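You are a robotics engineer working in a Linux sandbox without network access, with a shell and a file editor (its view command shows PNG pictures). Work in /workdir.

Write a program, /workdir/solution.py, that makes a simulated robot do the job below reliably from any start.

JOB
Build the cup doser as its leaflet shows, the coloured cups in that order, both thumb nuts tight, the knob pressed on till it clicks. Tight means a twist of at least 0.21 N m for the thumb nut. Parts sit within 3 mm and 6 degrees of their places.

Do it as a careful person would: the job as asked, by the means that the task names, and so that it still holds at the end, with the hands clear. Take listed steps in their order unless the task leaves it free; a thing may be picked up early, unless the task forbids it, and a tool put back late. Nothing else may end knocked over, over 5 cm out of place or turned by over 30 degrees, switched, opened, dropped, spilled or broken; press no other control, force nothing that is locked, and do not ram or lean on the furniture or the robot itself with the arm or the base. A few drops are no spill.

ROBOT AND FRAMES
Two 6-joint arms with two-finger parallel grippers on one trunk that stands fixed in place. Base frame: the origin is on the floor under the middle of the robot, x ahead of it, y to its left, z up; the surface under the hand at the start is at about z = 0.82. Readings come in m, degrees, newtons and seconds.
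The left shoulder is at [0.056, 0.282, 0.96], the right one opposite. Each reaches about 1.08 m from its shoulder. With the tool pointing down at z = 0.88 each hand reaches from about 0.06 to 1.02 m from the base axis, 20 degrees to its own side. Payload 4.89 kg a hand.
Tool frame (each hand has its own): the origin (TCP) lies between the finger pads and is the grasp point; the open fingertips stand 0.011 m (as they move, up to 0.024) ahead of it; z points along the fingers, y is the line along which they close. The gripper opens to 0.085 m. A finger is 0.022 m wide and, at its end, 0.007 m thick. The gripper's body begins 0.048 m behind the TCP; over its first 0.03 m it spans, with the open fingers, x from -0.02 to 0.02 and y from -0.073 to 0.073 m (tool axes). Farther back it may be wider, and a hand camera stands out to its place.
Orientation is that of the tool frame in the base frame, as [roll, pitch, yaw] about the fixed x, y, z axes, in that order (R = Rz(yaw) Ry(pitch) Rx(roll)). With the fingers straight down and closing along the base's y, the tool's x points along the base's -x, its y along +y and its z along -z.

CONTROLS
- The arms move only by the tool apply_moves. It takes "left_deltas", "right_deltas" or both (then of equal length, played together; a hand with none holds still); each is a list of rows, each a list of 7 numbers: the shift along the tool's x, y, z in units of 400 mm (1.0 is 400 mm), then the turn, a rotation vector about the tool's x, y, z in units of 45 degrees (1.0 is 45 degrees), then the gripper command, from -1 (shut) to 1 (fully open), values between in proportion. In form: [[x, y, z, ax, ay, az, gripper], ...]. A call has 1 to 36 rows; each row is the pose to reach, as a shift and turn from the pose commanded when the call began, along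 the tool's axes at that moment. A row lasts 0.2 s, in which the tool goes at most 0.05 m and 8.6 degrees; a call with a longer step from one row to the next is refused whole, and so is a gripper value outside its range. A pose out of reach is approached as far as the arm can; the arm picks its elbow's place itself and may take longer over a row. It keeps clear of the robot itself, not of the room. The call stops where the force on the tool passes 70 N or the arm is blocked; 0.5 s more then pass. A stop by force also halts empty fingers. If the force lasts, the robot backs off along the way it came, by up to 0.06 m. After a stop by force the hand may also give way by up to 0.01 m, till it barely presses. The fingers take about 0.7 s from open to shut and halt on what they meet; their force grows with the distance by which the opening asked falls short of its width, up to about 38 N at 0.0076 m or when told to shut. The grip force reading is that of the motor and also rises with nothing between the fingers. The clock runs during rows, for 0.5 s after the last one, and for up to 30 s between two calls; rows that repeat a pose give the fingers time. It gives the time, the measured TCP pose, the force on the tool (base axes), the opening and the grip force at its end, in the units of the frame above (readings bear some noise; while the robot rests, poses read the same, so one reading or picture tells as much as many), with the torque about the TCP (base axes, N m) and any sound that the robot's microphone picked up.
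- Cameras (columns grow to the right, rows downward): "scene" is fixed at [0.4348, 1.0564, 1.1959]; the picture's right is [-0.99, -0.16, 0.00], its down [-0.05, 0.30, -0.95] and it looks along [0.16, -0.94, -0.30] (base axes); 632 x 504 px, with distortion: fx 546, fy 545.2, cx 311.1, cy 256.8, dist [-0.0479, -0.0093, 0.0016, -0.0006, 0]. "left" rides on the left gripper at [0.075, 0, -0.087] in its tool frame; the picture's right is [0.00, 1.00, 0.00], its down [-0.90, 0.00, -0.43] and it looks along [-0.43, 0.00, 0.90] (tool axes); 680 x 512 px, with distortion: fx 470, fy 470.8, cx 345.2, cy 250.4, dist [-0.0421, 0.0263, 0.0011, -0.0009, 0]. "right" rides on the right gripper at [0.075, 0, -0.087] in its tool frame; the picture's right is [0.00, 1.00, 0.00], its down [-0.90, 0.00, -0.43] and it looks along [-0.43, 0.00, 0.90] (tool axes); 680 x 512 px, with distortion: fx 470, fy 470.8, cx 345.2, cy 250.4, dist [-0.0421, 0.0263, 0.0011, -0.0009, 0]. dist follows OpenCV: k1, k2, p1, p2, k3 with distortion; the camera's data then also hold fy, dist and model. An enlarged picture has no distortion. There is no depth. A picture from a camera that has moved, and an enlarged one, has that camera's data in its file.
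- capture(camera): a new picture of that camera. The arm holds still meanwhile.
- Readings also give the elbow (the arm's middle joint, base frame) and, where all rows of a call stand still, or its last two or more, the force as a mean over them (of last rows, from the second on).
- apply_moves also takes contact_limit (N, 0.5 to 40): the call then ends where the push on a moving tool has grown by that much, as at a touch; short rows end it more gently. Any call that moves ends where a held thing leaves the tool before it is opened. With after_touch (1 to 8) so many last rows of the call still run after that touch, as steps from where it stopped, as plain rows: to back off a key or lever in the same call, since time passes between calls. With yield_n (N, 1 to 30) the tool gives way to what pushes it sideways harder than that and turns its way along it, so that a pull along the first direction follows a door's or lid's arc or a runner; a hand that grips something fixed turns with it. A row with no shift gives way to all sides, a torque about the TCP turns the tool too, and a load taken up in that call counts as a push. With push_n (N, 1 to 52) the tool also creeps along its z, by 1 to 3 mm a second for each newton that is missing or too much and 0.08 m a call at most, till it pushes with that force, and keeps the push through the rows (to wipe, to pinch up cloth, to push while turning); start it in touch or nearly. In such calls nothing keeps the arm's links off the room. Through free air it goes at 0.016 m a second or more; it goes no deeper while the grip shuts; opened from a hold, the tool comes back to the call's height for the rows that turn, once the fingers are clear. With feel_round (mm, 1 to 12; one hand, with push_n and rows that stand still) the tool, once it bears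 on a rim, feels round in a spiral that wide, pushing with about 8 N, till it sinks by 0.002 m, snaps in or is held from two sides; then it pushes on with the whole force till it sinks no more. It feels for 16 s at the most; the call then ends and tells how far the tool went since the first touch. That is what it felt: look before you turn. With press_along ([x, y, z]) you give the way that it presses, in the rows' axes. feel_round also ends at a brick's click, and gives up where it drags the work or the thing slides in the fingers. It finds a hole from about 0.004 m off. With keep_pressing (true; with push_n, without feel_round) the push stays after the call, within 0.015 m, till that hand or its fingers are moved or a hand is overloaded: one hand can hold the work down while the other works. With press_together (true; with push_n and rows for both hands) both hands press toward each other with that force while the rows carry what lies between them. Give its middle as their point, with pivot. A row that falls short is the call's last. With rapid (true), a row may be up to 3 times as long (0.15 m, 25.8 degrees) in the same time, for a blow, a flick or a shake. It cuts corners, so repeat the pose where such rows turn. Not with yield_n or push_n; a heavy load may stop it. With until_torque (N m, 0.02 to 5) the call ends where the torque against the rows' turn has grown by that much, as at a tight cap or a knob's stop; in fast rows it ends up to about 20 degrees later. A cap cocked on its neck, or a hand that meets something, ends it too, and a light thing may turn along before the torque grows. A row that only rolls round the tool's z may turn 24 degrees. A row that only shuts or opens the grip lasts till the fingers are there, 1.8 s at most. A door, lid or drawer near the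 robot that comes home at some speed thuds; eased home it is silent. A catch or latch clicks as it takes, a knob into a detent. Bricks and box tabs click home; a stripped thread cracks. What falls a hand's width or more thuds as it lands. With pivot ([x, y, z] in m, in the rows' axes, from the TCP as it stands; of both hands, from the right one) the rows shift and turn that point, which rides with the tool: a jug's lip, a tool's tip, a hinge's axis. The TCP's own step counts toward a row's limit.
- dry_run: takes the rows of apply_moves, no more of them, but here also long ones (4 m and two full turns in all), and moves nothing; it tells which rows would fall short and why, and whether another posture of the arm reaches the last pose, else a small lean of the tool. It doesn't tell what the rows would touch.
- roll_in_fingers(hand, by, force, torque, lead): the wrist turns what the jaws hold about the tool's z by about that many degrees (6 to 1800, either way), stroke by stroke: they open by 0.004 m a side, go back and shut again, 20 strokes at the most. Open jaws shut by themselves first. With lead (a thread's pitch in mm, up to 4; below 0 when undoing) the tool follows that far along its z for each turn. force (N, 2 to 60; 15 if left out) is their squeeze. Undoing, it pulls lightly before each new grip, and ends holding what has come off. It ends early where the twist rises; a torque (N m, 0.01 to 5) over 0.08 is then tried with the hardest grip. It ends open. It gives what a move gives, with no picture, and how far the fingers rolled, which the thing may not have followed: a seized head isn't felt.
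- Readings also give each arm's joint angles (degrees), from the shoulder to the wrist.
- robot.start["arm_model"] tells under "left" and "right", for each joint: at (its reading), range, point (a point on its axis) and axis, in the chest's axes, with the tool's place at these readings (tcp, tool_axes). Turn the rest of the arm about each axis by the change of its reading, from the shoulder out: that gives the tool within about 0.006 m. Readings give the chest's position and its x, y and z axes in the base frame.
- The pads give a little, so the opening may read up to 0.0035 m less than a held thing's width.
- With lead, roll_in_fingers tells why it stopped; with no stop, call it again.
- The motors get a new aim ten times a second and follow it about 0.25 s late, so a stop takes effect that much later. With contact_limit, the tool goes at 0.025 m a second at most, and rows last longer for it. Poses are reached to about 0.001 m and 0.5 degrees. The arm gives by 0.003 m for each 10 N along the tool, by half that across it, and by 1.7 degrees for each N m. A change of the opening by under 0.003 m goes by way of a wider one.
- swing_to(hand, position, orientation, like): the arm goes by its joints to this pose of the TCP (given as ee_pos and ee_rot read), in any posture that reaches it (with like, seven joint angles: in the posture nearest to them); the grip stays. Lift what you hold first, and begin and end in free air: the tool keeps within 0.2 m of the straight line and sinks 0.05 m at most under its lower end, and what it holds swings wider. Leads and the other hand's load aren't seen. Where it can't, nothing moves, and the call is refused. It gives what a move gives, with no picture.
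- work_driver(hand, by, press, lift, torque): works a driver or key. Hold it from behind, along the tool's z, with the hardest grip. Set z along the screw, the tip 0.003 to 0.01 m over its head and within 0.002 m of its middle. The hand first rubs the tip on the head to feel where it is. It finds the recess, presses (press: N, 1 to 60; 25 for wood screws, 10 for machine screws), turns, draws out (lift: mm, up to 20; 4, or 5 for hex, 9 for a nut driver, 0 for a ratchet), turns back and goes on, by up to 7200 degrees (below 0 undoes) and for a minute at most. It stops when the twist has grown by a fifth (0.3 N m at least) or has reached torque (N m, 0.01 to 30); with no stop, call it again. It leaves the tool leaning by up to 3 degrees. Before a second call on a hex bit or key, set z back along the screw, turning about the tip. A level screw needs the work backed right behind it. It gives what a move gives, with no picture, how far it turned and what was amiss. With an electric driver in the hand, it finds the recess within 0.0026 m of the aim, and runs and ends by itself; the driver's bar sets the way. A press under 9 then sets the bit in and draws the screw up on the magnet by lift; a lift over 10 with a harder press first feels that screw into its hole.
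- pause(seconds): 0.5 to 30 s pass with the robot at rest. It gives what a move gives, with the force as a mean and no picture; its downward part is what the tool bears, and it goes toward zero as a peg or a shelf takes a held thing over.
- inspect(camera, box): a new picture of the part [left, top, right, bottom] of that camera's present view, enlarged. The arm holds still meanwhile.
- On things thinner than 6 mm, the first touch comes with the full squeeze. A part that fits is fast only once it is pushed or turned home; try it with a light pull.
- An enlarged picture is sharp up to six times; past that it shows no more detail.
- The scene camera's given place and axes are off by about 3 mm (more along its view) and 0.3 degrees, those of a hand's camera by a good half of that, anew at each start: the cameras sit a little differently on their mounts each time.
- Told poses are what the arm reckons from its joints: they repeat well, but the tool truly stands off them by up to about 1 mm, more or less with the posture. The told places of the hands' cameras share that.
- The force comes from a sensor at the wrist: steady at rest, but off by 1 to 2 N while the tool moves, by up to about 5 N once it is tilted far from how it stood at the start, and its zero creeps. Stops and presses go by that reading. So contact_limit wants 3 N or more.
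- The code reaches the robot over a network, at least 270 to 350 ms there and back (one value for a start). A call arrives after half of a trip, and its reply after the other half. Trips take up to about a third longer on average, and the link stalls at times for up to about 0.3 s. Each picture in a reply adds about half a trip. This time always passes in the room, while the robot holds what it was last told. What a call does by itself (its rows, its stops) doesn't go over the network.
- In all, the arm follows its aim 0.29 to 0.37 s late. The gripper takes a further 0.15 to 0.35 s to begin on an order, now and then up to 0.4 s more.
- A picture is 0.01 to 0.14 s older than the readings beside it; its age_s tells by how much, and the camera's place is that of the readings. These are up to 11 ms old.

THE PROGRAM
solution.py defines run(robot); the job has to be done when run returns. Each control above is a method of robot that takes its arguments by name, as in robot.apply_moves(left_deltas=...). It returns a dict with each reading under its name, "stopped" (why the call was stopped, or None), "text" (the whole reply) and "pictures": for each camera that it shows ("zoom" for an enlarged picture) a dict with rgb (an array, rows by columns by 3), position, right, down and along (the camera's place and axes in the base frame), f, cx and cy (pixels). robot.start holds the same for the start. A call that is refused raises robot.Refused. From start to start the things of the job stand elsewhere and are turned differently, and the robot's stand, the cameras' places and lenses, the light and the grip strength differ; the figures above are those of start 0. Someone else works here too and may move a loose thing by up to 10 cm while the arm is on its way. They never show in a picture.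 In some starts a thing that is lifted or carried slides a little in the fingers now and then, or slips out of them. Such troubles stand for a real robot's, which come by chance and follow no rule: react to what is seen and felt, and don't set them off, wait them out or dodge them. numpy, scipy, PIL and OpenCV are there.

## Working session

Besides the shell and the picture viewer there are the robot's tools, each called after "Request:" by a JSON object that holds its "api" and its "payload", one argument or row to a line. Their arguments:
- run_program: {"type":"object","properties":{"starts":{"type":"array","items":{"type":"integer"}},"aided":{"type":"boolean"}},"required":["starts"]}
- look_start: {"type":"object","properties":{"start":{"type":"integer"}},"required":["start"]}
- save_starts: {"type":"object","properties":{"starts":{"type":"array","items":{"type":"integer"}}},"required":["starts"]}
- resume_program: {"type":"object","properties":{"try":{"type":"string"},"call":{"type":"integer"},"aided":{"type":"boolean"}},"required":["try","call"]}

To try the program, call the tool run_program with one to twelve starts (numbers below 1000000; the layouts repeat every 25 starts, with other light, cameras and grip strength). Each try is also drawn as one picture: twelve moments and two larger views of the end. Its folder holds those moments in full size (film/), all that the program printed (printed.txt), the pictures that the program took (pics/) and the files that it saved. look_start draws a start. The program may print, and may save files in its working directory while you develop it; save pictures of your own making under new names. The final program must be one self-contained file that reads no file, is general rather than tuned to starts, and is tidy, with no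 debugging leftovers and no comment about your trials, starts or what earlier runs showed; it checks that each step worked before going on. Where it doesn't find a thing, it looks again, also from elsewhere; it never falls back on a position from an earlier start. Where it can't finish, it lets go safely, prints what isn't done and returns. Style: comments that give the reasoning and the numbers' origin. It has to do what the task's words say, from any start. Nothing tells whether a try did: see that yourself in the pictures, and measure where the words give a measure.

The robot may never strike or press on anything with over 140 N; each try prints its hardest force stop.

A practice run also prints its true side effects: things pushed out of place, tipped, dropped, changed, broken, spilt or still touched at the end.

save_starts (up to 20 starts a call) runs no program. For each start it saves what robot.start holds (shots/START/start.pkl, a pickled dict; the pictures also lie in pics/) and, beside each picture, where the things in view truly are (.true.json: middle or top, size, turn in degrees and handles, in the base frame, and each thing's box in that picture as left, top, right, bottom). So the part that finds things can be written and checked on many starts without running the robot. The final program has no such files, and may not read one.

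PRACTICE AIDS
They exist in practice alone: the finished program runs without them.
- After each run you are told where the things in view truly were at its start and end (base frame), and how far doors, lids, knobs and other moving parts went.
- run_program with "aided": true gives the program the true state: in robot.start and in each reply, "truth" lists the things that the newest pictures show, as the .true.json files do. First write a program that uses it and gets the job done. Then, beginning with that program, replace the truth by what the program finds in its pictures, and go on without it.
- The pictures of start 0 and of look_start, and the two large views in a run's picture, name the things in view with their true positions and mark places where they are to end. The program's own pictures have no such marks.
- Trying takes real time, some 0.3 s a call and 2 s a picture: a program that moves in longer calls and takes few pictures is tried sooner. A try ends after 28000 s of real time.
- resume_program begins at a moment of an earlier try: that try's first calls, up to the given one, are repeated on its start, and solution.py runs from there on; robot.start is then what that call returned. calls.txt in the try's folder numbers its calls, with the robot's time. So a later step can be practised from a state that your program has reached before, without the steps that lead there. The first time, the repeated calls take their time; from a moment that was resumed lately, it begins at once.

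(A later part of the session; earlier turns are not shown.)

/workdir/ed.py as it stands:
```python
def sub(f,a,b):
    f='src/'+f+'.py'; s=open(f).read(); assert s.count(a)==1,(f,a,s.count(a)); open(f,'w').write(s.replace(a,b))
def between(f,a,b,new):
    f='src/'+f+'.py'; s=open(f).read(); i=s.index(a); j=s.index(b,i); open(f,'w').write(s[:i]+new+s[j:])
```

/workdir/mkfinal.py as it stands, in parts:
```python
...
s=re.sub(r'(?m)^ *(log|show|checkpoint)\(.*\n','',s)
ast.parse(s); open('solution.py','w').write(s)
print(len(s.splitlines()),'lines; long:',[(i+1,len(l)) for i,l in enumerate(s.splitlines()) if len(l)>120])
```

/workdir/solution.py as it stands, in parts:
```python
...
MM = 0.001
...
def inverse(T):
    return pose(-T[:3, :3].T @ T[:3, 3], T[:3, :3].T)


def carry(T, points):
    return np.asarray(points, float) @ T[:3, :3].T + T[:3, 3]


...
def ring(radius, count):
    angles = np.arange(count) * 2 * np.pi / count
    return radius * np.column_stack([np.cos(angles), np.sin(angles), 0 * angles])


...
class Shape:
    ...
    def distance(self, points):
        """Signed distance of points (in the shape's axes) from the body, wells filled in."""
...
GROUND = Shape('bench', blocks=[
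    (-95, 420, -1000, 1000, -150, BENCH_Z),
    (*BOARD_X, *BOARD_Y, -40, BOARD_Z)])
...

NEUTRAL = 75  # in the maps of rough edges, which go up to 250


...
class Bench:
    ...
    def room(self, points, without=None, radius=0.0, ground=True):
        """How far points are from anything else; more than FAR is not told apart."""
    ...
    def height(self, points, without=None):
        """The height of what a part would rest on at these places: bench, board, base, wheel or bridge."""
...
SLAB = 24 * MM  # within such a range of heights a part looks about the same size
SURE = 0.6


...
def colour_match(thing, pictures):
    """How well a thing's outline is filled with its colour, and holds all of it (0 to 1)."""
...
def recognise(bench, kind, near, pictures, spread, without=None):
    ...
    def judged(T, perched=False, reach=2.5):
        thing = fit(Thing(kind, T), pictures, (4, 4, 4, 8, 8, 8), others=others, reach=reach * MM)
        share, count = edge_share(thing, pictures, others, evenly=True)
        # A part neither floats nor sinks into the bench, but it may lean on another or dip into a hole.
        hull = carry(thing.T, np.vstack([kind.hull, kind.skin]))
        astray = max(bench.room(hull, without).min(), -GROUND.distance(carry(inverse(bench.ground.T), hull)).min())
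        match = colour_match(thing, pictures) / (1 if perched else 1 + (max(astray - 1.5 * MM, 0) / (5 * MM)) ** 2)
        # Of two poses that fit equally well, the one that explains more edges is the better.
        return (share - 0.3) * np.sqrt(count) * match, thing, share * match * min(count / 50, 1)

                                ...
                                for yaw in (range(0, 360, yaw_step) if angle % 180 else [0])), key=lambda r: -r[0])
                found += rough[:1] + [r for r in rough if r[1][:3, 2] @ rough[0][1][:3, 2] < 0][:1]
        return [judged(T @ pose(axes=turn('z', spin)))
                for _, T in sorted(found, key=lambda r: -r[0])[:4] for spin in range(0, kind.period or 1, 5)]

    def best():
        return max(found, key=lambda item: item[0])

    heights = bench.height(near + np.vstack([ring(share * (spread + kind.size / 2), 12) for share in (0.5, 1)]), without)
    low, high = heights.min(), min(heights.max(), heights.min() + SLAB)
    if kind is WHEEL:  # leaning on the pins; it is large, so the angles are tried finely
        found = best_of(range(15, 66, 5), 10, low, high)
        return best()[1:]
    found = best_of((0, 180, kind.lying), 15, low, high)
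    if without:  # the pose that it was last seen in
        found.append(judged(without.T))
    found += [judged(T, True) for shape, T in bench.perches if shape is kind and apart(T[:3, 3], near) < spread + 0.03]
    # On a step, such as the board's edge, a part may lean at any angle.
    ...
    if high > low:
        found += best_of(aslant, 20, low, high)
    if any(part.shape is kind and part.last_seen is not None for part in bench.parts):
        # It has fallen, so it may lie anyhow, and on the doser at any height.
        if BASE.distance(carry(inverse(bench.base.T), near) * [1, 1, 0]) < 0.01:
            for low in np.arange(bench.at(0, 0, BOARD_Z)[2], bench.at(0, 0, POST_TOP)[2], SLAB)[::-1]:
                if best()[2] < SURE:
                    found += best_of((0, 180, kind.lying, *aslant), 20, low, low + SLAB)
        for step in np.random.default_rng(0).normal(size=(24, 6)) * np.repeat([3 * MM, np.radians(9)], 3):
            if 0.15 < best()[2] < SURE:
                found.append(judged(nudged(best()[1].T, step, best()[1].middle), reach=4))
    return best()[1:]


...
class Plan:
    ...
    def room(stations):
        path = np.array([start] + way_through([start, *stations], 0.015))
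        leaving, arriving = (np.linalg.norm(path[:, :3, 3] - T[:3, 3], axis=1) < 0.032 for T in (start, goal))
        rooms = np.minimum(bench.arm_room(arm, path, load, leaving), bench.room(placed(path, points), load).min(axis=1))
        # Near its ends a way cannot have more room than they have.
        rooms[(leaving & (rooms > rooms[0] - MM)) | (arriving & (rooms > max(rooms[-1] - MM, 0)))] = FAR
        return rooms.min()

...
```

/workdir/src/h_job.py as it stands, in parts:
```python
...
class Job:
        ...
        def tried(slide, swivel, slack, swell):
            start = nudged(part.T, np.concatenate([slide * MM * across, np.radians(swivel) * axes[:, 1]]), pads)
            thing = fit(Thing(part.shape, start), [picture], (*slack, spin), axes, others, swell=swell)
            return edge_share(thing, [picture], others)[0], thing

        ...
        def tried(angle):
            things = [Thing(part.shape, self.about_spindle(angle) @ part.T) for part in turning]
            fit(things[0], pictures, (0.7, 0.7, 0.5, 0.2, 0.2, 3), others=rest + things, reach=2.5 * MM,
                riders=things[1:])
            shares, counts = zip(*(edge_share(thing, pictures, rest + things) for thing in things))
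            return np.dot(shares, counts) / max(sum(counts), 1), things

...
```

```bash
cd /workdir && cat > /tmp/e1.py <<'EOF'
from ed import *
sub('f_find', "SURE = 0.6\n", "SURE = 0.6  # a pose borne out this well is the true one, so the search may stop\n")
sub('f_find', """    heights = bench.height(near + np.vstack([ring(share * (spread + kind.size / 2), 12) for share in (0.5, 1)]), without)
""", """    around = np.vstack([ring(share * (spread + kind.size / 2), 12) for share in (0.5, 1)])
    heights = bench.height(near + around, without)
""")
sub('f_find', """        astray = max(bench.room(hull, without).min(), -GROUND.distance(carry(inverse(bench.ground.T), hull)).min())
        match = colour_match(thing, pictures) / (1 if perched else 1 + (max(astray - 1.5 * MM, 0) / (5 * MM)) ** 2)
        # Of two poses that fit equally well, the one that explains more edges is the better.
""", """        floats, sinks = bench.room(hull, without).min(), -GROUND.distance(carry(inverse(bench.ground.T), hull)).min()
        off = 0 if perched else max(floats - 1.5 * MM, sinks - 1.5 * MM, 0)
        match = colour_match(thing, pictures) / (1 + (off / (5 * MM)) ** 2)
        # Of two poses that fit equally well, the one that explains more edges is the better.
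        # In a mostly hidden pose the few edges that are left may match by chance, so it is trusted less.
""")
sub('f_find', """        for step in np.random.default_rng(0).normal(size=(24, 6))""", """        # A fit that is only fair is often close to the true pose, so poses round it are tried.
        for step in np.random.default_rng(0).normal(size=(24, 6))""")
sub('c_vision', "NEUTRAL = 75  # in the maps of rough edges, which go up to 250\n", "NEUTRAL = 75  # in the maps of rough edges (0 to 250), what speaks neither for nor against a pose\n")
EOF
PYTHONPATH=. python3 /tmp/e1.py
python3 - <<'EOF'
s=open('/workdir/mkfinal.py').read()
s=s.replace("ast.parse(s)", "s=re.sub(r'(?m)^ *self\\.force = .*\\n','',s)\nast.parse(s)")
open('/workdir/mkfinal.py','w').write(s)
EOF
cat mkfinal.py; python3 mkfinal.py; grep -n "\.force" solution.py; sed -n 1,330p src/h_job.py
```

```text
import glob,re,ast
s=''.join(open(f).read() for f in sorted(glob.glob('src/[a-i]_*.py')))
s=re.sub(r'(?m)^ *(log|show|checkpoint)\(.*\n','',s)
s=re.sub(r'(?m)^ *self\.force = .*\n','',s)
ast.parse(s); open('solution.py','w').write(s)
print(len(s.splitlines()),'lines; long:',[(i+1,len(l)) for i,l in enumerate(s.splitlines()) if len(l)>120])
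1957 lines; long: []
# ---------------------------------------------------------------- the job

class Step:
    """A part's place in the doser (mm, in the base's axes) and how it gets there.

    entry: the height at which it meets its pin or hole
    proud: how far above its place it comes to rest before it is screwed or pressed home
    tilts: the angles that the hand may have to its axis
    """

    def __init__(self, kind, x, y, z, entry=POST_TOP, proud=0, tilts=(-30, 20)):
        self.kind, self.place, self.tilts = kind, np.array([x, y, z]) * MM, tilts
        self.rise, self.proud = (entry - z) * MM, proud * MM


# The leaflet's panels in their order. The heights add up from the parts: collar 18, spacer 51, bridge 8.
PANELS = [
    [Step(COLLAR, 0, 0, 0)],
    [Step(WHEEL, 0, 0, 18)],
    [Step(CUP[colour], x, y, 0, entry=26) for colour, (x, y) in zip(('red', 'green', 'yellow') * 2, CUP_HOLES)],
    [Step(SPACER, 0, y, 0) for y in (POST_Y, -POST_Y)],
    [Step(BRIDGE, 0, 0, 51)],
    [Step(NUT, 0, y, 59, proud=7.4) for y in (POST_Y, -POST_Y)],
    [Step(KNOB, 0, 0, 60, proud=1.5, tilts=(-20, 10))],
    # Unless the hand leans, the throat's bowl hides its spigot from the camera.
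    [Step(THROAT, 0, -CUP_CIRCLE, 43, entry=59, tilts=(-30, -20))]]

TOUCH = 8  # N; well over the 2 N that the sensor is off by on the move
TIGHT = 0.21  # N m, as the job asks
LEAD = 1.25  # mm a turn, of the posts' M8 thread
# How well a part must match. Close by, real parts score over 0.55 and look-alikes up to 0.35; a survey
# gives only leads, which may score less.
GLIMPSED, SEEN = 0.3, 0.45


def squared(T, goal, period=0):
    """The goal pose of a part, turned about its axis (by whole periods, if any) to be nearest to T."""
    relative = goal[:3, :3].T @ T[:3, :3]
    spin = np.degrees(np.arctan2(relative[1, 0] - relative[0, 1], relative[0, 0] + relative[1, 1]))
    return goal @ pose(axes=turn('z', period * round(spin / period) if period else spin))


def close_to(T, goal, distance, degrees):
    miss = inverse(goal) @ T
    return (np.linalg.norm(miss[:3, 3]) < distance
            and Rotation.from_matrix(miss[:3, :3]).magnitude() < np.radians(degrees))


class Job:
    def __init__(self, robot):
        self.arms = [Arm(robot, 'left'), Arm(robot, 'right')]
        self.bench = None
        self.todo = [step for panel in PANELS for step in panel]

    # ------------------------------------------------------------ moving about

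    @staticmethod
    def parking(arm):
        return pose([0.3, arm.side * 0.62, 1.2], tool_axes(0))

    def parked(self, arm):
        return apart(arm.T[:3, 3], self.parking(arm)[:3, 3]) < 0.02

    def travel(self, arm, goal):
        """Take one hand to a pose by a free way, with the other hand out of the way."""
        for other in self.arms:
            if other is not arm and not self.parked(other):
                self.drive(other, self.parking(other))
        self.drive(arm, goal)

    def drive(self, arm, goal):
        route = plan_route(self.bench, arm, goal)
        if route is None and arm.T[2, 3] < self.bench.at(0, 0, 250)[2]:  # it may stand in a tight spot
            arm.move(shifted(arm.T, 0.04 * UP + 0.02 * unit(arm.shoulder - arm.T[:3, 3])), contact_limit=TOUCH)
            route = plan_route(self.bench, arm, goal)
        if route is None:
            raise Mishap('no free way for the %s hand' % arm.name)
        if not arm.move(*route, pace=0.03 if arm.load else 0.045):
            raise Mishap('the %s hand was stopped: %s' % (arm.name, arm.reply['stopped']))

    @staticmethod
    def settle(arm, goal):
        """Go to a pose nearby. The arm lands up to 1 mm off, but its readings tell by how much."""
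        for _ in range(3):
            if not arm.move(goal, pace=0.01):
                raise Mishap('the %s hand was stopped: %s' % (arm.name, arm.reply['stopped']))
            if close_to(arm.T, goal, 0.25 * MM, 0.17):
                break

    @staticmethod
    def feel_to(arm, goal):
        """Go slowly to a pose where the fingers have little room."""
        if not arm.move(goal, pace=0.005, contact_limit=TOUCH) and not close_to(arm.T, goal, 2 * MM, 2):
            raise Mishap('the fingers met something')

    def arms_for(self, point):
        """The arms with a cost each for working at a point, the best first."""
        return sorted([(3 * apart(arm.shoulder, point) + 0.4 * self.parked(arm), arm) for arm in self.arms],
                      key=lambda item: item[0])

    def view(self, arm, target, distances, yaws, pitches, part=None):
        """A list of one picture of a target, from the first of the given viewpoints that has room; or of none.

        If the target is a small part, the picture is enlarged and, if that can be, nothing stands in its way.
        """
        poses = np.array([viewpoint(target, distance, yaw, pitch)
                          for distance in distances for yaw in yaws for pitch in pitches])
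        merit = 1 * (np.minimum(self.bench.arm_room(arm, poses), self.bench.finger_room(poses, OPEN)) > 0.015)
        if not merit.any():
            return []
        if part:
            sights = target + np.arange(0.02, 0.13, 0.005)[:, None, None] * unit(placed(poses, [CAMERA])[:, 0] - target)
            merit *= 1 + (self.bench.room(sights, part, ground=False).min(axis=0) > 3 * MM)
        arm.opening = OPEN
        self.travel(arm, poses[merit.argmax()])
        return [arm.look(target, 0.06) if part else arm.look()]

    def two_views(self, target, distances, part=None):
        """Pictures of a target from two sides, at about a right angle."""
        arm = self.arms_for(target)[0][1]
        first, yaws = 1 if tool_angles(arm.T)[0] > 0 else -1, np.array([50, 35, 65, 20, 85, 5, 105, 125, 145])
        return [picture for side in (first, -first)
                for picture in self.view(arm, target, distances, side * yaws, (-10, -18, 0, -28), part)]

    # ------------------------------------------------------------ looking

    def find_base(self):
        left, right = self.arms
        right.move(self.parking(right))
        level = pose([0.6, 0.1, 0.82 - BENCH_Z * MM])  # the bench is at about 0.82
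        for x, y in ((0.5, 0.12), (0.6, 0.12), (0.5, 0.3), (0.5, -0.1), (0.4, 0.12)):
            left.move(pose([x, y, 1.2], tool_axes(0)))
            pictures = [left.look()]
            base = Thing(BASE, spot(pictures, Picture.tone, level, base_look, range(-12, 13, 4)))
            fit(base, pictures, (10, 10, 3, 0.05, 0.05, 5), reach=6 * MM)
            if edge_share(base, pictures)[0] > 0.4:
                self.bench = Bench(base)
                return
        raise Trouble('the base is not to be seen')

    def tune(self, arm):
        """Calibrate an arm's camera on the base. The first arm tells where the base is; the second follows it."""
        target, pictures = self.bench.at(0, 0, 20), []
        for yaw, pitch, distance in ((0, 10, 0.3), (-80, 0, 0.27), (0, -15, 0.25), (80, 0, 0.27)):
            pictures += self.view(arm, target, [distance], [yaw * arm.side, yaw * arm.side / 2], [pitch])
        base = Thing(BASE, self.bench.base.T)
        calibrate(arm, base, pictures)
        log('tuned', '%.2f' % edge_share(base, pictures)[0], base.T[:3, 3].round(4))
        if edge_share(base, pictures)[0] < 0.4:
            raise Trouble('the %s camera does not bear out the base' % arm.name)
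        arm.white = white_of(base, pictures)
        if arm is self.arms[0]:
            self.bench = Bench(base)
        else:
            arm.bias = self.bench.base.T[:3, 3] - base.T[:3, 3]
            arm.note(arm.reply)

    def sweep(self, arm, shift=0):
        """Overlapping pictures of one arm's half of the bench."""
        return [picture for k, y in enumerate(range(100, 600, 95)) for picture in self.view(
            arm, self.bench.at((85, 55)[k % 2], arm.side * (y + shift), -20), (0.33, 0.37),
            (90 * arm.side, 60 * arm.side), (14, 0))]

    def take_stock(self, pictures, shunned=()):
        """Forget the loose parts that the pictures do not bear out, and find what they show of the lost ones."""
        bench = self.bench
        if not pictures:
            return
        for part in bench.loose():
            if part.T is not None:
                others = bench.things(part)
                thing = fit(Thing(part.shape, part.T), pictures, (2, 2, 1, 2, 2, 2), others=others)
                share, count = edge_share(thing, pictures, others)
                if count > 30 and share < 0.3:
                    part.lose()
        # Plain colours first: what is known is left out of the search for the rest.
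        for kind in (WHEEL, BRIDGE, *CUP.values(), KNOB, COLLAR, SPACER, THROAT, NUT):
            wanted = [part for part in bench.parts if part.shape is kind and part.T is None]
            if not wanted:
                continue
            if kind.period:
                found = [find_flat(bench, kind, pictures)]
                if kind is WHEEL and found[0][1] < SEEN and wanted[0].last_seen is not None:
                    found.append(recognise(bench, kind, wanted[0].last_seen, pictures, 0.05))
            else:
                places = suspects(bench, kind, pictures, len(wanted) + (8 if kind.colour == 'metal' else 3))
                places += [part.last_seen for part in wanted if part.last_seen is not None]
                found = [recognise(bench, kind, place, pictures, 0.75 * kind.size + 4 * MM) for place in places]
            for thing, score in sorted(found, key=lambda item: -item[1]):
                log('stock', kind.name, '%.2f' % score, thing and thing.middle.round(3), thing and '%.0f' % lean(thing.T))
                if wanted and score > GLIMPSED:
                    taken = [other.middle for other in bench.things() if other.shape.size < 0.06]
                    if kind.period or all(np.linalg.norm(thing.middle - p) > 18 * MM for p in [*taken, *shunned]):
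                        part = min(wanted, key=lambda p: p.distance_to(thing.middle))
                        part.T = thing.T
                        wanted.remove(part)

    def close_look(self, part):
        """Measure a part from two sides. Tells whether it is there."""
        kind, others = part.shape, self.bench.things(part)
        if kind.period:
            pictures = self.two_views(part.middle, (0.3, 0.34))
            thing = fit(Thing(kind, part.T), pictures, (6, 6, 3, 3, 3, 4), others=others, reach=5 * MM)
            score = edge_share(thing, pictures, others)[0]
        else:
            pictures = self.two_views(part.middle, (0.24, 0.29), part)
            thing, score = recognise(self.bench, kind, part.middle, pictures, 12 * MM, part)
        log('close', kind.name, 'score %.2f' % score, thing and 'lean %.0f' % lean(thing.T), thing and thing.middle.round(4))
        show(pictures, [thing], others)
        if score > SEEN:
            part.T = thing.T
        return score > SEEN

    def search(self, part, attempt, misled):
        """Look for a lost part: round where it was last seen, then everywhere, each time from other places."""
        if attempt < 2 and part.last_seen is not None:
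            arm = self.arms_for(part.last_seen)[0][1]
            target = np.array([*part.last_seen[:2], self.bench.at(0, 0)[2]])
            self.take_stock([picture for yaw in np.array([70, 0, -70]) + 30 * attempt for picture in self.view(
                arm, target, (0.36, 0.32), (yaw, 0.6 * yaw), (10, 0, -12))], misled)
        if part.T is None:
            self.take_stock([picture for arm in self.arms for picture in self.sweep(arm, -30 * (attempt % 3))], misled)

    def locate(self, part):
        """Measure a part closely, wherever it has got to."""
        if part.T is not None:
            if self.close_look(part):
                return
            part.lose()
        misled = []
        for attempt in range(6):
            self.search(part, attempt, misled)
            if part.T is None:
                misled.clear()  # a lead may have been given up too soon
            elif self.close_look(part):
                return
            else:
                misled.append(part.middle)
                part.T = None
        raise Trouble('the %s is not to be found' % part.shape.name)

    # ------------------------------------------------------------ handling

    def grasp(self, part, plan):
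        arm, others = plan.arm, self.bench.things(part)
        arm.opening, part.T, part.taken_from = plan.opening, plan.start, plan.start
        self.travel(arm, shifted(plan.take, 0.05 * way_in(plan.take)))
        # Someone may have moved it meanwhile.
        pictures = [arm.look()]
        seen = fit(Thing(part.shape, part.T), pictures, (2, 2, 0.3, 0.5, 0.5, 0.5), others=others)
        share, shift = edge_share(seen, pictures, others)[0], seen.middle - part.middle
        log('hover', 'share %.2f' % share, (shift / MM).round(1))
        show(pictures, [seen], others)
        if share < 0.35 or np.linalg.norm(shift) > 3 * MM:
            raise Mishap('the %s has moved' % part.shape.name)
        goal = shifted(plan.take, shift * [1, 1, 0])
        arm.move(shifted(goal, 0.03 * way_in(goal)), pace=0.015)
        self.feel_to(arm, goal)
        arm.grip(0)
        log('grip', 'gap %.1f of %.1f' % (arm.gap / MM, plan.hold.width / MM), 'miss', ((arm.T[:3, 3] - goal[:3, 3]) / MM).round(1), arm.force.round(1), arm.reply[arm.name + '_grasp_force'])
        # The pads give, so the opening reads up to 3.5 mm less than the width.
        if not -4.5 * MM < arm.gap - plan.hold.width < 2 * MM:
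            raise Mishap('the fingers did not close on the %s as they should' % part.shape.name)
        # The pads centre the part, but do not make up for where the hand landed along them.
        arm.load, arm.grasp = part, shifted(inverse(plan.take) @ part.T, (inverse(arm.T) @ goal)[:3, 3] * [1, 0, 1])

    def lift(self, arm):
        """Raise the held part straight up, off any pin and out of any hole."""
        part, rises = arm.load, np.arange(0.025, 0.11, 0.01)
        skin = carry(part.T, part.shape.skin)
        clear = self.bench.room(skin + rises[:, None, None] * UP, part).min(axis=1) > 6 * MM
        if not arm.move(shifted(arm.T, rises[clear.argmax()] * UP), pace=0.01):
            raise Mishap('the %s did not come up' % part.shape.name)

    def measure_load(self, arm):
        """Measure how the part sits in the fingers, for it may have slid. Gives the picture, if that shows it."""
        part, picture = arm.load, arm.look()
        others, axes = self.bench.things(part), arm.T[:3, :3]
        pads = carry(arm.T, [0, 0, fingertip(arm.gap) - 8 * MM])

        # The pads hold it centred and square; it can only slide and swivel between them.
        across, spin = unit(np.cross(axes[:, 1], pads - picture.eye)), 0.3 if part.shape is BRIDGE else 3

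        def tried(slide, swivel, slack, swell):
            start = nudged(part.T, np.concatenate([slide * MM * across, np.radians(swivel) * axes[:, 1]]), pads)
            thing = fit(Thing(part.shape, start), [picture], (*slack, spin), axes, others, swell=swell)
            return edge_share(thing, [picture], others)[0], thing

        # The apparent size tells the distance to 2 mm only, so it is believed only if the part has slid.
        share, thing = tried(0, 0, (0.6, 1, 1.2, 0.4, 2), 0.04)
        if share < 0.6:
            found = [tried(slide, swivel, (2.5, 1, 2.5, 0.4, 4), 0.012)
                     for slide in range(-12, 13, 3) for swivel in (-24, -12, 0, 12, 24)]
            share, thing = max([(share + 0.08, thing), *found], key=lambda item: item[0])
            log('slid?', '%.2f' % share)
        log('in hand', 'share %.2f' % share, (axes.T @ (thing.middle - part.middle) / MM).round(1), (axes.T @ Rotation.from_matrix(thing.T[:3, :3] @ part.T[:3, :3].T).as_rotvec(degrees=True)).round(1))
        show([picture], [thing], others)
        if share < 0.3:
            return None
        arm.grasp, part.T = inverse(arm.T) @ thing.T, thing.T
        return picture

    @staticmethod
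    def let_go(arm):
        """Open the fingers a little and draw them straight off the part."""
        arm.load = None
        arm.grip(arm.gap + 2 * MM + RELEASE)
        arm.move(shifted(arm.T, 0.045 * way_in(arm.T)), pace=0.015)

    def set_down(self, arm, goal):
        part = arm.load
        self.travel(arm, shifted(goal @ inverse(arm.grasp), 0.03 * UP))
        if self.measure_load(arm):
            goal = squared(part.T, goal)
            arm.move(shifted(goal @ inverse(arm.grasp), 8 * MM * UP), pace=0.01)
        arm.move(shifted(arm.T, (goal[2, 3] - part.T[2, 3] - 5 * MM) * UP), pace=0.003, contact_limit=4)
        log('down', arm.reply['stopped'] and 'touch', ((part.T[:3, 3] - goal[:3, 3]) / MM).round(1), arm.force.round(1))
        self.let_go(arm)

    def recover(self):
        """After a mishap: get the hands free and clear."""
        for arm in self.arms:
            if arm.load:
                self.lift(arm)
                self.set_down(arm, plan_set_aside(self.bench, arm))
            elif arm.T[2, 3] < self.bench.at(0, 0, 130)[2]:
                if arm.opening == 0 and arm.gap > 4 * MM:
                    arm.grip(arm.gap + 2 * MM + RELEASE)
                arm.move(shifted(arm.T, 0.05 * way_in(arm.T)), pace=0.015)
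```

```bash
cd /workdir && sed -n 330,660p src/h_job.py; cat src/i_run.py
```

```text
    # ------------------------------------------------------------ building

    def built(self, *kinds):
        return [part for part in self.bench.built if part.shape in kinds]

    def askew(self, kind):
        """By how much the wheel or the bridge is turned from its place."""
        return wrapped(heading(self.built(kind)[0].T) - heading(self.bench.base.T), kind.period)

    def about_spindle(self, degrees):
        return self.bench.base.T @ pose(axes=turn('z', degrees)) @ inverse(self.bench.base.T)

    def read_wheel(self, pictures):
        """Measure how the wheel stands with its cups; it turns freely."""
        turning = self.built(WHEEL, *CUP.values())
        rest = [thing for thing in self.bench.things() if thing not in turning]

        def tried(angle):
            things = [Thing(part.shape, self.about_spindle(angle) @ part.T) for part in turning]
            fit(things[0], pictures, (0.7, 0.7, 0.5, 0.2, 0.2, 3), others=rest + things, reach=2.5 * MM,
                riders=things[1:])
            shares, counts = zip(*(edge_share(thing, pictures, rest + things) for thing in things))
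            return np.dot(shares, counts) / max(sum(counts), 1), things

        share, things = tried(0)
        if share < 0.7:  # its rim and hub fit at any angle and give a share of about a half
            share, things = max([(share + 0.05, things), *map(tried, range(-28, 29, 4))], key=lambda item: item[0])
        for part, thing in zip(turning, things):
            part.T = thing.T
        log('wheel', ((things[0].T[:3, 3] - self.bench.base.T[:3, 3]) / MM).round(2), 'askew %.2f' % self.askew(WHEEL), 'share %.2f' % share)

    def seat(self, step, picture=None):
        """Where a step's part is to end. A picture taken close by tells it better than the memory."""
        base, others = Thing(BASE, self.bench.base.T), self.bench.things()[1:]
        carrier = WHEEL if step.kind in CUP.values() else BRIDGE if step.kind is THROAT else None
        if not carrier:
            if picture:
                fit(base, [picture], (0.6, 0.6, 0.5, 0.02, 0.02, 0.05), others=others, reach=1.5 * MM)
                log('base', ((base.T[:3, 3] - self.bench.base.T[:3, 3]) / MM).round(2), '%.2f %d' % edge_share(base, [picture], others))
            return base.T @ pose(step.place)
        thing = self.built(carrier)[0]
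        if picture and carrier is WHEEL:
            self.read_wheel([picture])
        elif picture:
            fit(thing, [picture], (0.7, 0.7, 0.5, 0.2, 0.2, 0.3), others=others, reach=2 * MM)
        frame = pose([*thing.T[:2, 3], base.T[2, 3]], turn('z', heading(base.T) + self.askew(carrier)))
        return frame @ pose(step.place)

    def on_seat(self, part, step, proud):
        """Is a part, as last measured, in its place or at most so proud of it? The job allows 3 mm and 6 degrees."""
        kind, seat = part.shape, self.seat(step)
        off = part.middle - carry(seat, kind.middle)
        upright = lean(part.T) < 5 or (kind.two_ended and lean(part.T) > 175)
        square = kind is not BRIDGE or abs(wrapped(heading(part.T) - heading(seat))) < 5
        return upright and square and np.hypot(*off[:2]) < 2.5 * MM and -2.5 * MM < off[2] < proud + 2.5 * MM

    def seen_on_seat(self, arm, part, step, proud):
        """Does a picture from where the hand is show a part in its place, or so proud of it?"""
        pictures, others = [arm.look()], self.bench.things(part)
        if part.shape in CUP.values():  # it may have turned the wheel as it went in
            self.read_wheel(pictures)
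        thing = Thing(part.shape, shifted(squared(part.T, self.seat(step), part.shape.period), proud * UP))
        fit(thing, pictures, (0.7, 0.7, 2, 1, 1, 2), others=others)
        share = edge_share(thing, pictures, others)[0]
        log('check', part.shape.name, 'share %.2f' % share, ((thing.middle - carry(self.seat(step), part.shape.middle)) / MM).round(1), 'lean %.1f' % lean(thing.T))
        show(pictures, [thing], others)
        return share > 0.35 and self.on_seat(thing, step, proud)

    def put_in(self, arm, put, step):
        """Lower the held part onto its pin or into its hole, till it is felt and seen to rest there."""
        part = arm.load
        for _ in range(4):
            self.travel(arm, shifted(put, (step.rise + 0.022) * UP))
            picture = self.measure_load(arm)
            if not picture:
                raise Mishap('the %s is not seen in the fingers' % part.shape.name)
            goal = squared(part.T, self.seat(step, picture), part.shape.period)
            if not close_to(goal @ inverse(arm.grasp), put, 5 * MM, 6):  # it has slid, so the hand needs other room
                goal = plan_put(self.bench, arm, [(0, goal)])
                if goal is None:
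                    break
                put = goal @ inverse(arm.grasp)
                continue

            def lowered():
                # The arm gives 3 mm for 10 N, so aiming 2 mm too deep presses only lightly.
                arm.move(shifted(arm.T, (goal[2, 3] - part.T[2, 3] - 2 * MM) * UP), pace=0.005, contact_limit=TOUCH)
                log('lowered', arm.reply['stopped'] and 'touch', ((part.T[:3, 3] - goal[:3, 3]) / MM).round(1), arm.force.round(1), arm.heard)
                deep_enough = part.T[2, 3] - goal[2, 3] < step.proud + 3.5 * MM
                return deep_enough and self.seen_on_seat(arm, part, step, step.proud)

            self.settle(arm, shifted(goal @ inverse(arm.grasp), (step.rise + 4 * MM) * UP))
            if lowered():
                return
            arm.play([arm.row(arm.T, arm.T)] * 3, push_n=TOUCH, feel_round=3,
                     press_along=(arm.T[:3, :3].T @ -UP).tolist())
            log('felt', tail(arm.reply), ((part.T[:3, 3] - goal[:3, 3]) / MM).round(1), arm.force.round(1))
            if lowered():
                return
            arm.move(shifted(arm.T, (goal[2, 3] + step.rise + 0.022 - part.T[2, 3]) * UP), pace=0.01)
        raise Mishap('the %s does not go in' % part.shape.name)

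    def come_over(self, tool, opening):
        """Bring the hand that reaches it best to 20 mm above a tool pose."""
        arm = next((arm for _, arm in self.arms_for(tool[:3, 3]) if arm.reaches(tool)), None)
        if arm is None:
            raise Trouble('the doser is out of reach')
        arm.opening = opening
        self.travel(arm, shifted(tool, 0.02 * UP))
        return arm

    def tighten(self, nut, step):
        """Run a nut down its thread with a light grip, then twist it tight with the hardest."""
        width = np.ptp(NUT.hull[:, 0])
        # Each spell of three turns takes the fingertips from 7 mm to 3 mm above the bridge.
        tool = pose(self.seat(step)[:3, 3] + (7 * MM + fingertip(width)) * UP, tool_axes(0))
        arm = self.come_over(tool, width + 14 * MM)
        self.feel_to(arm, tool)
        margins = itertools.chain((1.25, 1.25), itertools.repeat(1.1))  # a weak grip may not reach the full margin
        for _ in range(8):
            self.settle(arm, tool)
            if not arm.screw(1080, LEAD) or not self.seen_on_seat(arm, nut, step, 0):
                continue
            self.settle(arm, shifted(tool, -3 * MM * UP))
            zero, twists = arm.twist, [0, 0]
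            arm.grip(0)
            # The twist grows by about 0.01 N m a degree till the pads ride over a corner. It is read
            # at rest, but wavers, so it counts only as far as two readings bear it out.
            while len(twists) < 21 and sorted(twists)[-2] < 1.25 * TIGHT:
                arm.move(arm.T @ pose(axes=turn('z', 4 if twists[-1] < 1.25 * TIGHT else 1.5)))
                twists.append(arm.twist - zero)
            log('twists', np.round(twists, 2), arm.reply[arm.name + '_grasp_force'], arm.heard)
            arm.grip(width + 14 * MM)
            if sorted(twists)[-2] >= next(margins) * TIGHT:
                arm.move(shifted(arm.T, 0.04 * UP), pace=0.015)
                return
        raise Mishap('the thumb nut does not get tight')

    def press(self, knob, step):
        """Press the knob home with the shut fingertips, unless it has clicked already."""
        if any('snap' in arm.heard or 'click' in arm.heard for arm in self.arms):
            return
        tool = pose(self.seat(step)[:3, 3] + (KNOB.height + fingertip(0)) * UP, tool_axes(0))
        arm = self.come_over(tool, 0)
        arm.move(shifted(tool, -0.01 * UP), pace=0.003, contact_limit=25)  # its catch takes at about 5 N
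        log('pressed', arm.reply['stopped'] and 'touch', ((arm.T[:3, 3] - tool[:3, 3]) / MM).round(1), arm.force.round(1), arm.heard)
        arm.move(shifted(tool, 0.03 * UP), pace=0.01)
        arm.grip(OPEN)
        if not self.seen_on_seat(arm, knob, step, 0):
            raise Mishap('the knob is not home')

    def make_room(self, part):
        """Move a loose neighbour away from a part that cannot be gripped."""
        neighbours = [other for other in self.bench.loose()
                      if other is not part and other.T is not None and not other.shape.period]
        for other in sorted(neighbours, key=lambda other: apart(other.middle, part.middle)):
            if apart(other.middle, part.middle) < 0.13:
                self.locate(other)
                plan = plan_regrasp(self.bench, self.arms_for(other.middle), other, other.middle, part.middle)
                if plan:
                    return self.shift(other, plan)
        raise Trouble('there is no room to grip the %s' % part.shape.name)

    def shift(self, part, plan):
        log('shift', part.shape.name, plan.arm.name, 'tilt', plan.hold.tilt, 'cost %.1f' % plan.cost, tool_angles(plan.take).round(), tool_angles(plan.put).round(), 'to', plan.goal[:3, 3].round(3), 'lean %.0f' % lean(plan.goal))
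        self.grasp(part, plan)
        self.lift(plan.arm)
        self.set_down(plan.arm, plan.goal)

    def bring(self, part, step):
        """Bring a part to its seat, or else set it down better. Tells whether it is on its seat."""
        arms, seat = self.arms_for(part.middle), self.seat(step)
        plan = plan_carry(self.bench, arms, part, [(0, seat)], step.tilts)
        if not plan:
            plan = plan_regrasp(self.bench, arms, part, seat[:3, 3])
            if plan:
                part.failures.append((plan.arm, plan.hold.tilt))
                self.shift(part, plan)
            else:
                self.make_room(part)
            return False
        arm = plan.arm
        log('plan', arm.name, 'tilt', plan.hold.tilt, 'cost %.1f' % plan.cost, tool_angles(plan.take).round(), tool_angles(plan.put).round())
        part.failures.append((arm, plan.hold.tilt))  # should another attempt be needed, it is to differ
        for hand in self.arms:
            hand.heard = ''
        self.grasp(part, plan)
        self.lift(arm)
        self.put_in(arm, plan.put, step)
        self.let_go(arm)
        return self.seen_on_seat(arm, part, step, step.proud)

    def persist(self, attempt, failure, times=12):
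        """Repeat an attempt till it tells of success; after a mishap, get the hands free first."""
        upset = False
        for _ in range(times):
            try:
                if upset:
                    self.recover()
                    upset = False
                if attempt():
                    return
            except Mishap as mishap:
                print('Trying again:', mishap)
                upset = True
        raise Trouble(failure)

    def install(self, step, panel):
        kind, place = step.kind, self.seat(step)[:3, 3]
        part = min((part for part in self.bench.loose() if part.shape is kind), key=lambda p: p.distance_to(place))

        def attempt():
            if kind in CUP.values() and part.distance_to(self.bench.at(0, 0)) < 0.1:
                self.read_wheel(self.view_doser())  # a cup has fallen on it or caught in it
            self.bench.perches = [(kind, shifted(self.seat(other), share * other.proud * UP)) for other in panel
                                  if other in self.todo for share in ((0, 0.5, 1) if kind is NUT else [0])]
            if part.T is None and part.distance_to(place) < 0.02:
                part.T = self.seat(step)  # it may have fallen into place
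            self.locate(part)
            if not (self.on_seat(part, step, step.proud) or self.bring(part, step)):
                return False
            if kind is NUT:
                self.tighten(part, step)
            if kind is KNOB:
                self.press(part, step)
            return True

        self.persist(attempt, 'the %s could not be put in' % kind.name)
        if kind is not WHEEL:
            part.T = squared(part.T, self.seat(step), kind.period)
        self.bench.built.append(part)
        self.todo.remove(step)

    def view_doser(self):
        return self.two_views(self.bench.at(0, 0, 40), (0.27, 0.32))

    def true_wheel(self):
        """Turn the wheel back by one of its cups if it has moved. Gives pictures of the doser."""
        # A degree moves a cup by 0.84 mm, and the play of cup and wheel adds up to 0.9 mm.
        pictures, limits = [], itertools.chain((1.5, 1.5, 2), itertools.repeat(2.4))

        def attempt():
            pictures[:] = self.view_doser()
            self.read_wheel(pictures)
            askew = self.askew(WHEEL)
            if abs(askew) < next(limits):
                return True
            plans = [(plan_carry(self.bench, self.arms_for(cup.middle), cup, [(0, cup.T)], (-30, 20)), cup)
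                     for cup in self.built(*CUP.values())]
            plan, cup = min(plans, key=lambda item: item[0].cost if item[0] else np.inf)
            if plan:
                log('turn back', '%.1f' % askew, cup.shape.name, tool_angles(plan.take).round())
                cup.failures.append((plan.arm, plan.hold.tilt))
                self.grasp(cup, plan)
                plan.arm.load = None
                angles = np.linspace(0, -askew - 0.7 * np.sign(askew), 5)[1:]  # and on, to take up the play
                plan.arm.move(*(self.about_spindle(angle) @ plan.arm.T for angle in angles),
                              pace=0.003, contact_limit=TOUCH)
                self.let_go(plan.arm)
                for part in self.built(WHEEL, *CUP.values()):
                    part.T = self.about_spindle(-askew) @ part.T
            return False

        self.persist(attempt, 'the wheel stands askew', 6)
        return pictures

    def review(self, pictures):
        """The built parts that the pictures show not to be in their places."""
        amiss = []
        for part in self.bench.built:
            others = self.bench.things(part)
            thing = fit(Thing(part.shape, part.T), pictures, (1, 1, 1, 1, 1, 1), others=others, reach=2 * MM)
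            share, count = edge_share(thing, pictures, others)
            log('review', part.shape.name, '%.2f %d' % (share, count), ((thing.middle - part.middle) / MM).round(1))
            if count > 30 and (share < 0.25 or not close_to(thing.T, part.T, 3 * MM, 6)):
                amiss.append(part.shape.name)
        show(pictures, self.bench.built, self.bench.things())
        return amiss

    def prepare(self):
        self.find_base()
        pictures = []
        for arm in self.arms:
            self.tune(arm)
            pictures += self.sweep(arm)
        self.take_stock(pictures)

    def build(self):
        for panel in PANELS:
            for step in panel:
                if step in self.todo:
                    checkpoint(self, step.kind.name)
                    self.install(step, panel)
            if panel[0].kind in CUP.values() and not self.built(SPACER):
                self.true_wheel()
        amiss = self.review(self.true_wheel())
        if amiss:
            raise Trouble('these are no longer seen in their places: ' + ', '.join(amiss))

    def withdraw(self):
        """Set down whatever is held and take the hands clear."""

        def attempt():
            self.recover()
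            for arm in self.arms:
                arm.opening = OPEN
                if not self.parked(arm):
                    self.drive(arm, self.parking(arm))
            return True

        if self.bench:
            self.persist(attempt, 'the hands could not be taken clear', 3)



def run(robot):
    job = Job(robot)
    try:
        job.prepare()
        job.build()
        print('The doser is built.')
    except Trouble as trouble:
        print('Stopped, because %s.' % trouble)
        print('Not done:', ', '.join(step.kind.name for step in job.todo) or 'the last check')
    try:
        job.withdraw()
    except Trouble as trouble:
        print('Stopped, because %s.' % trouble)
```

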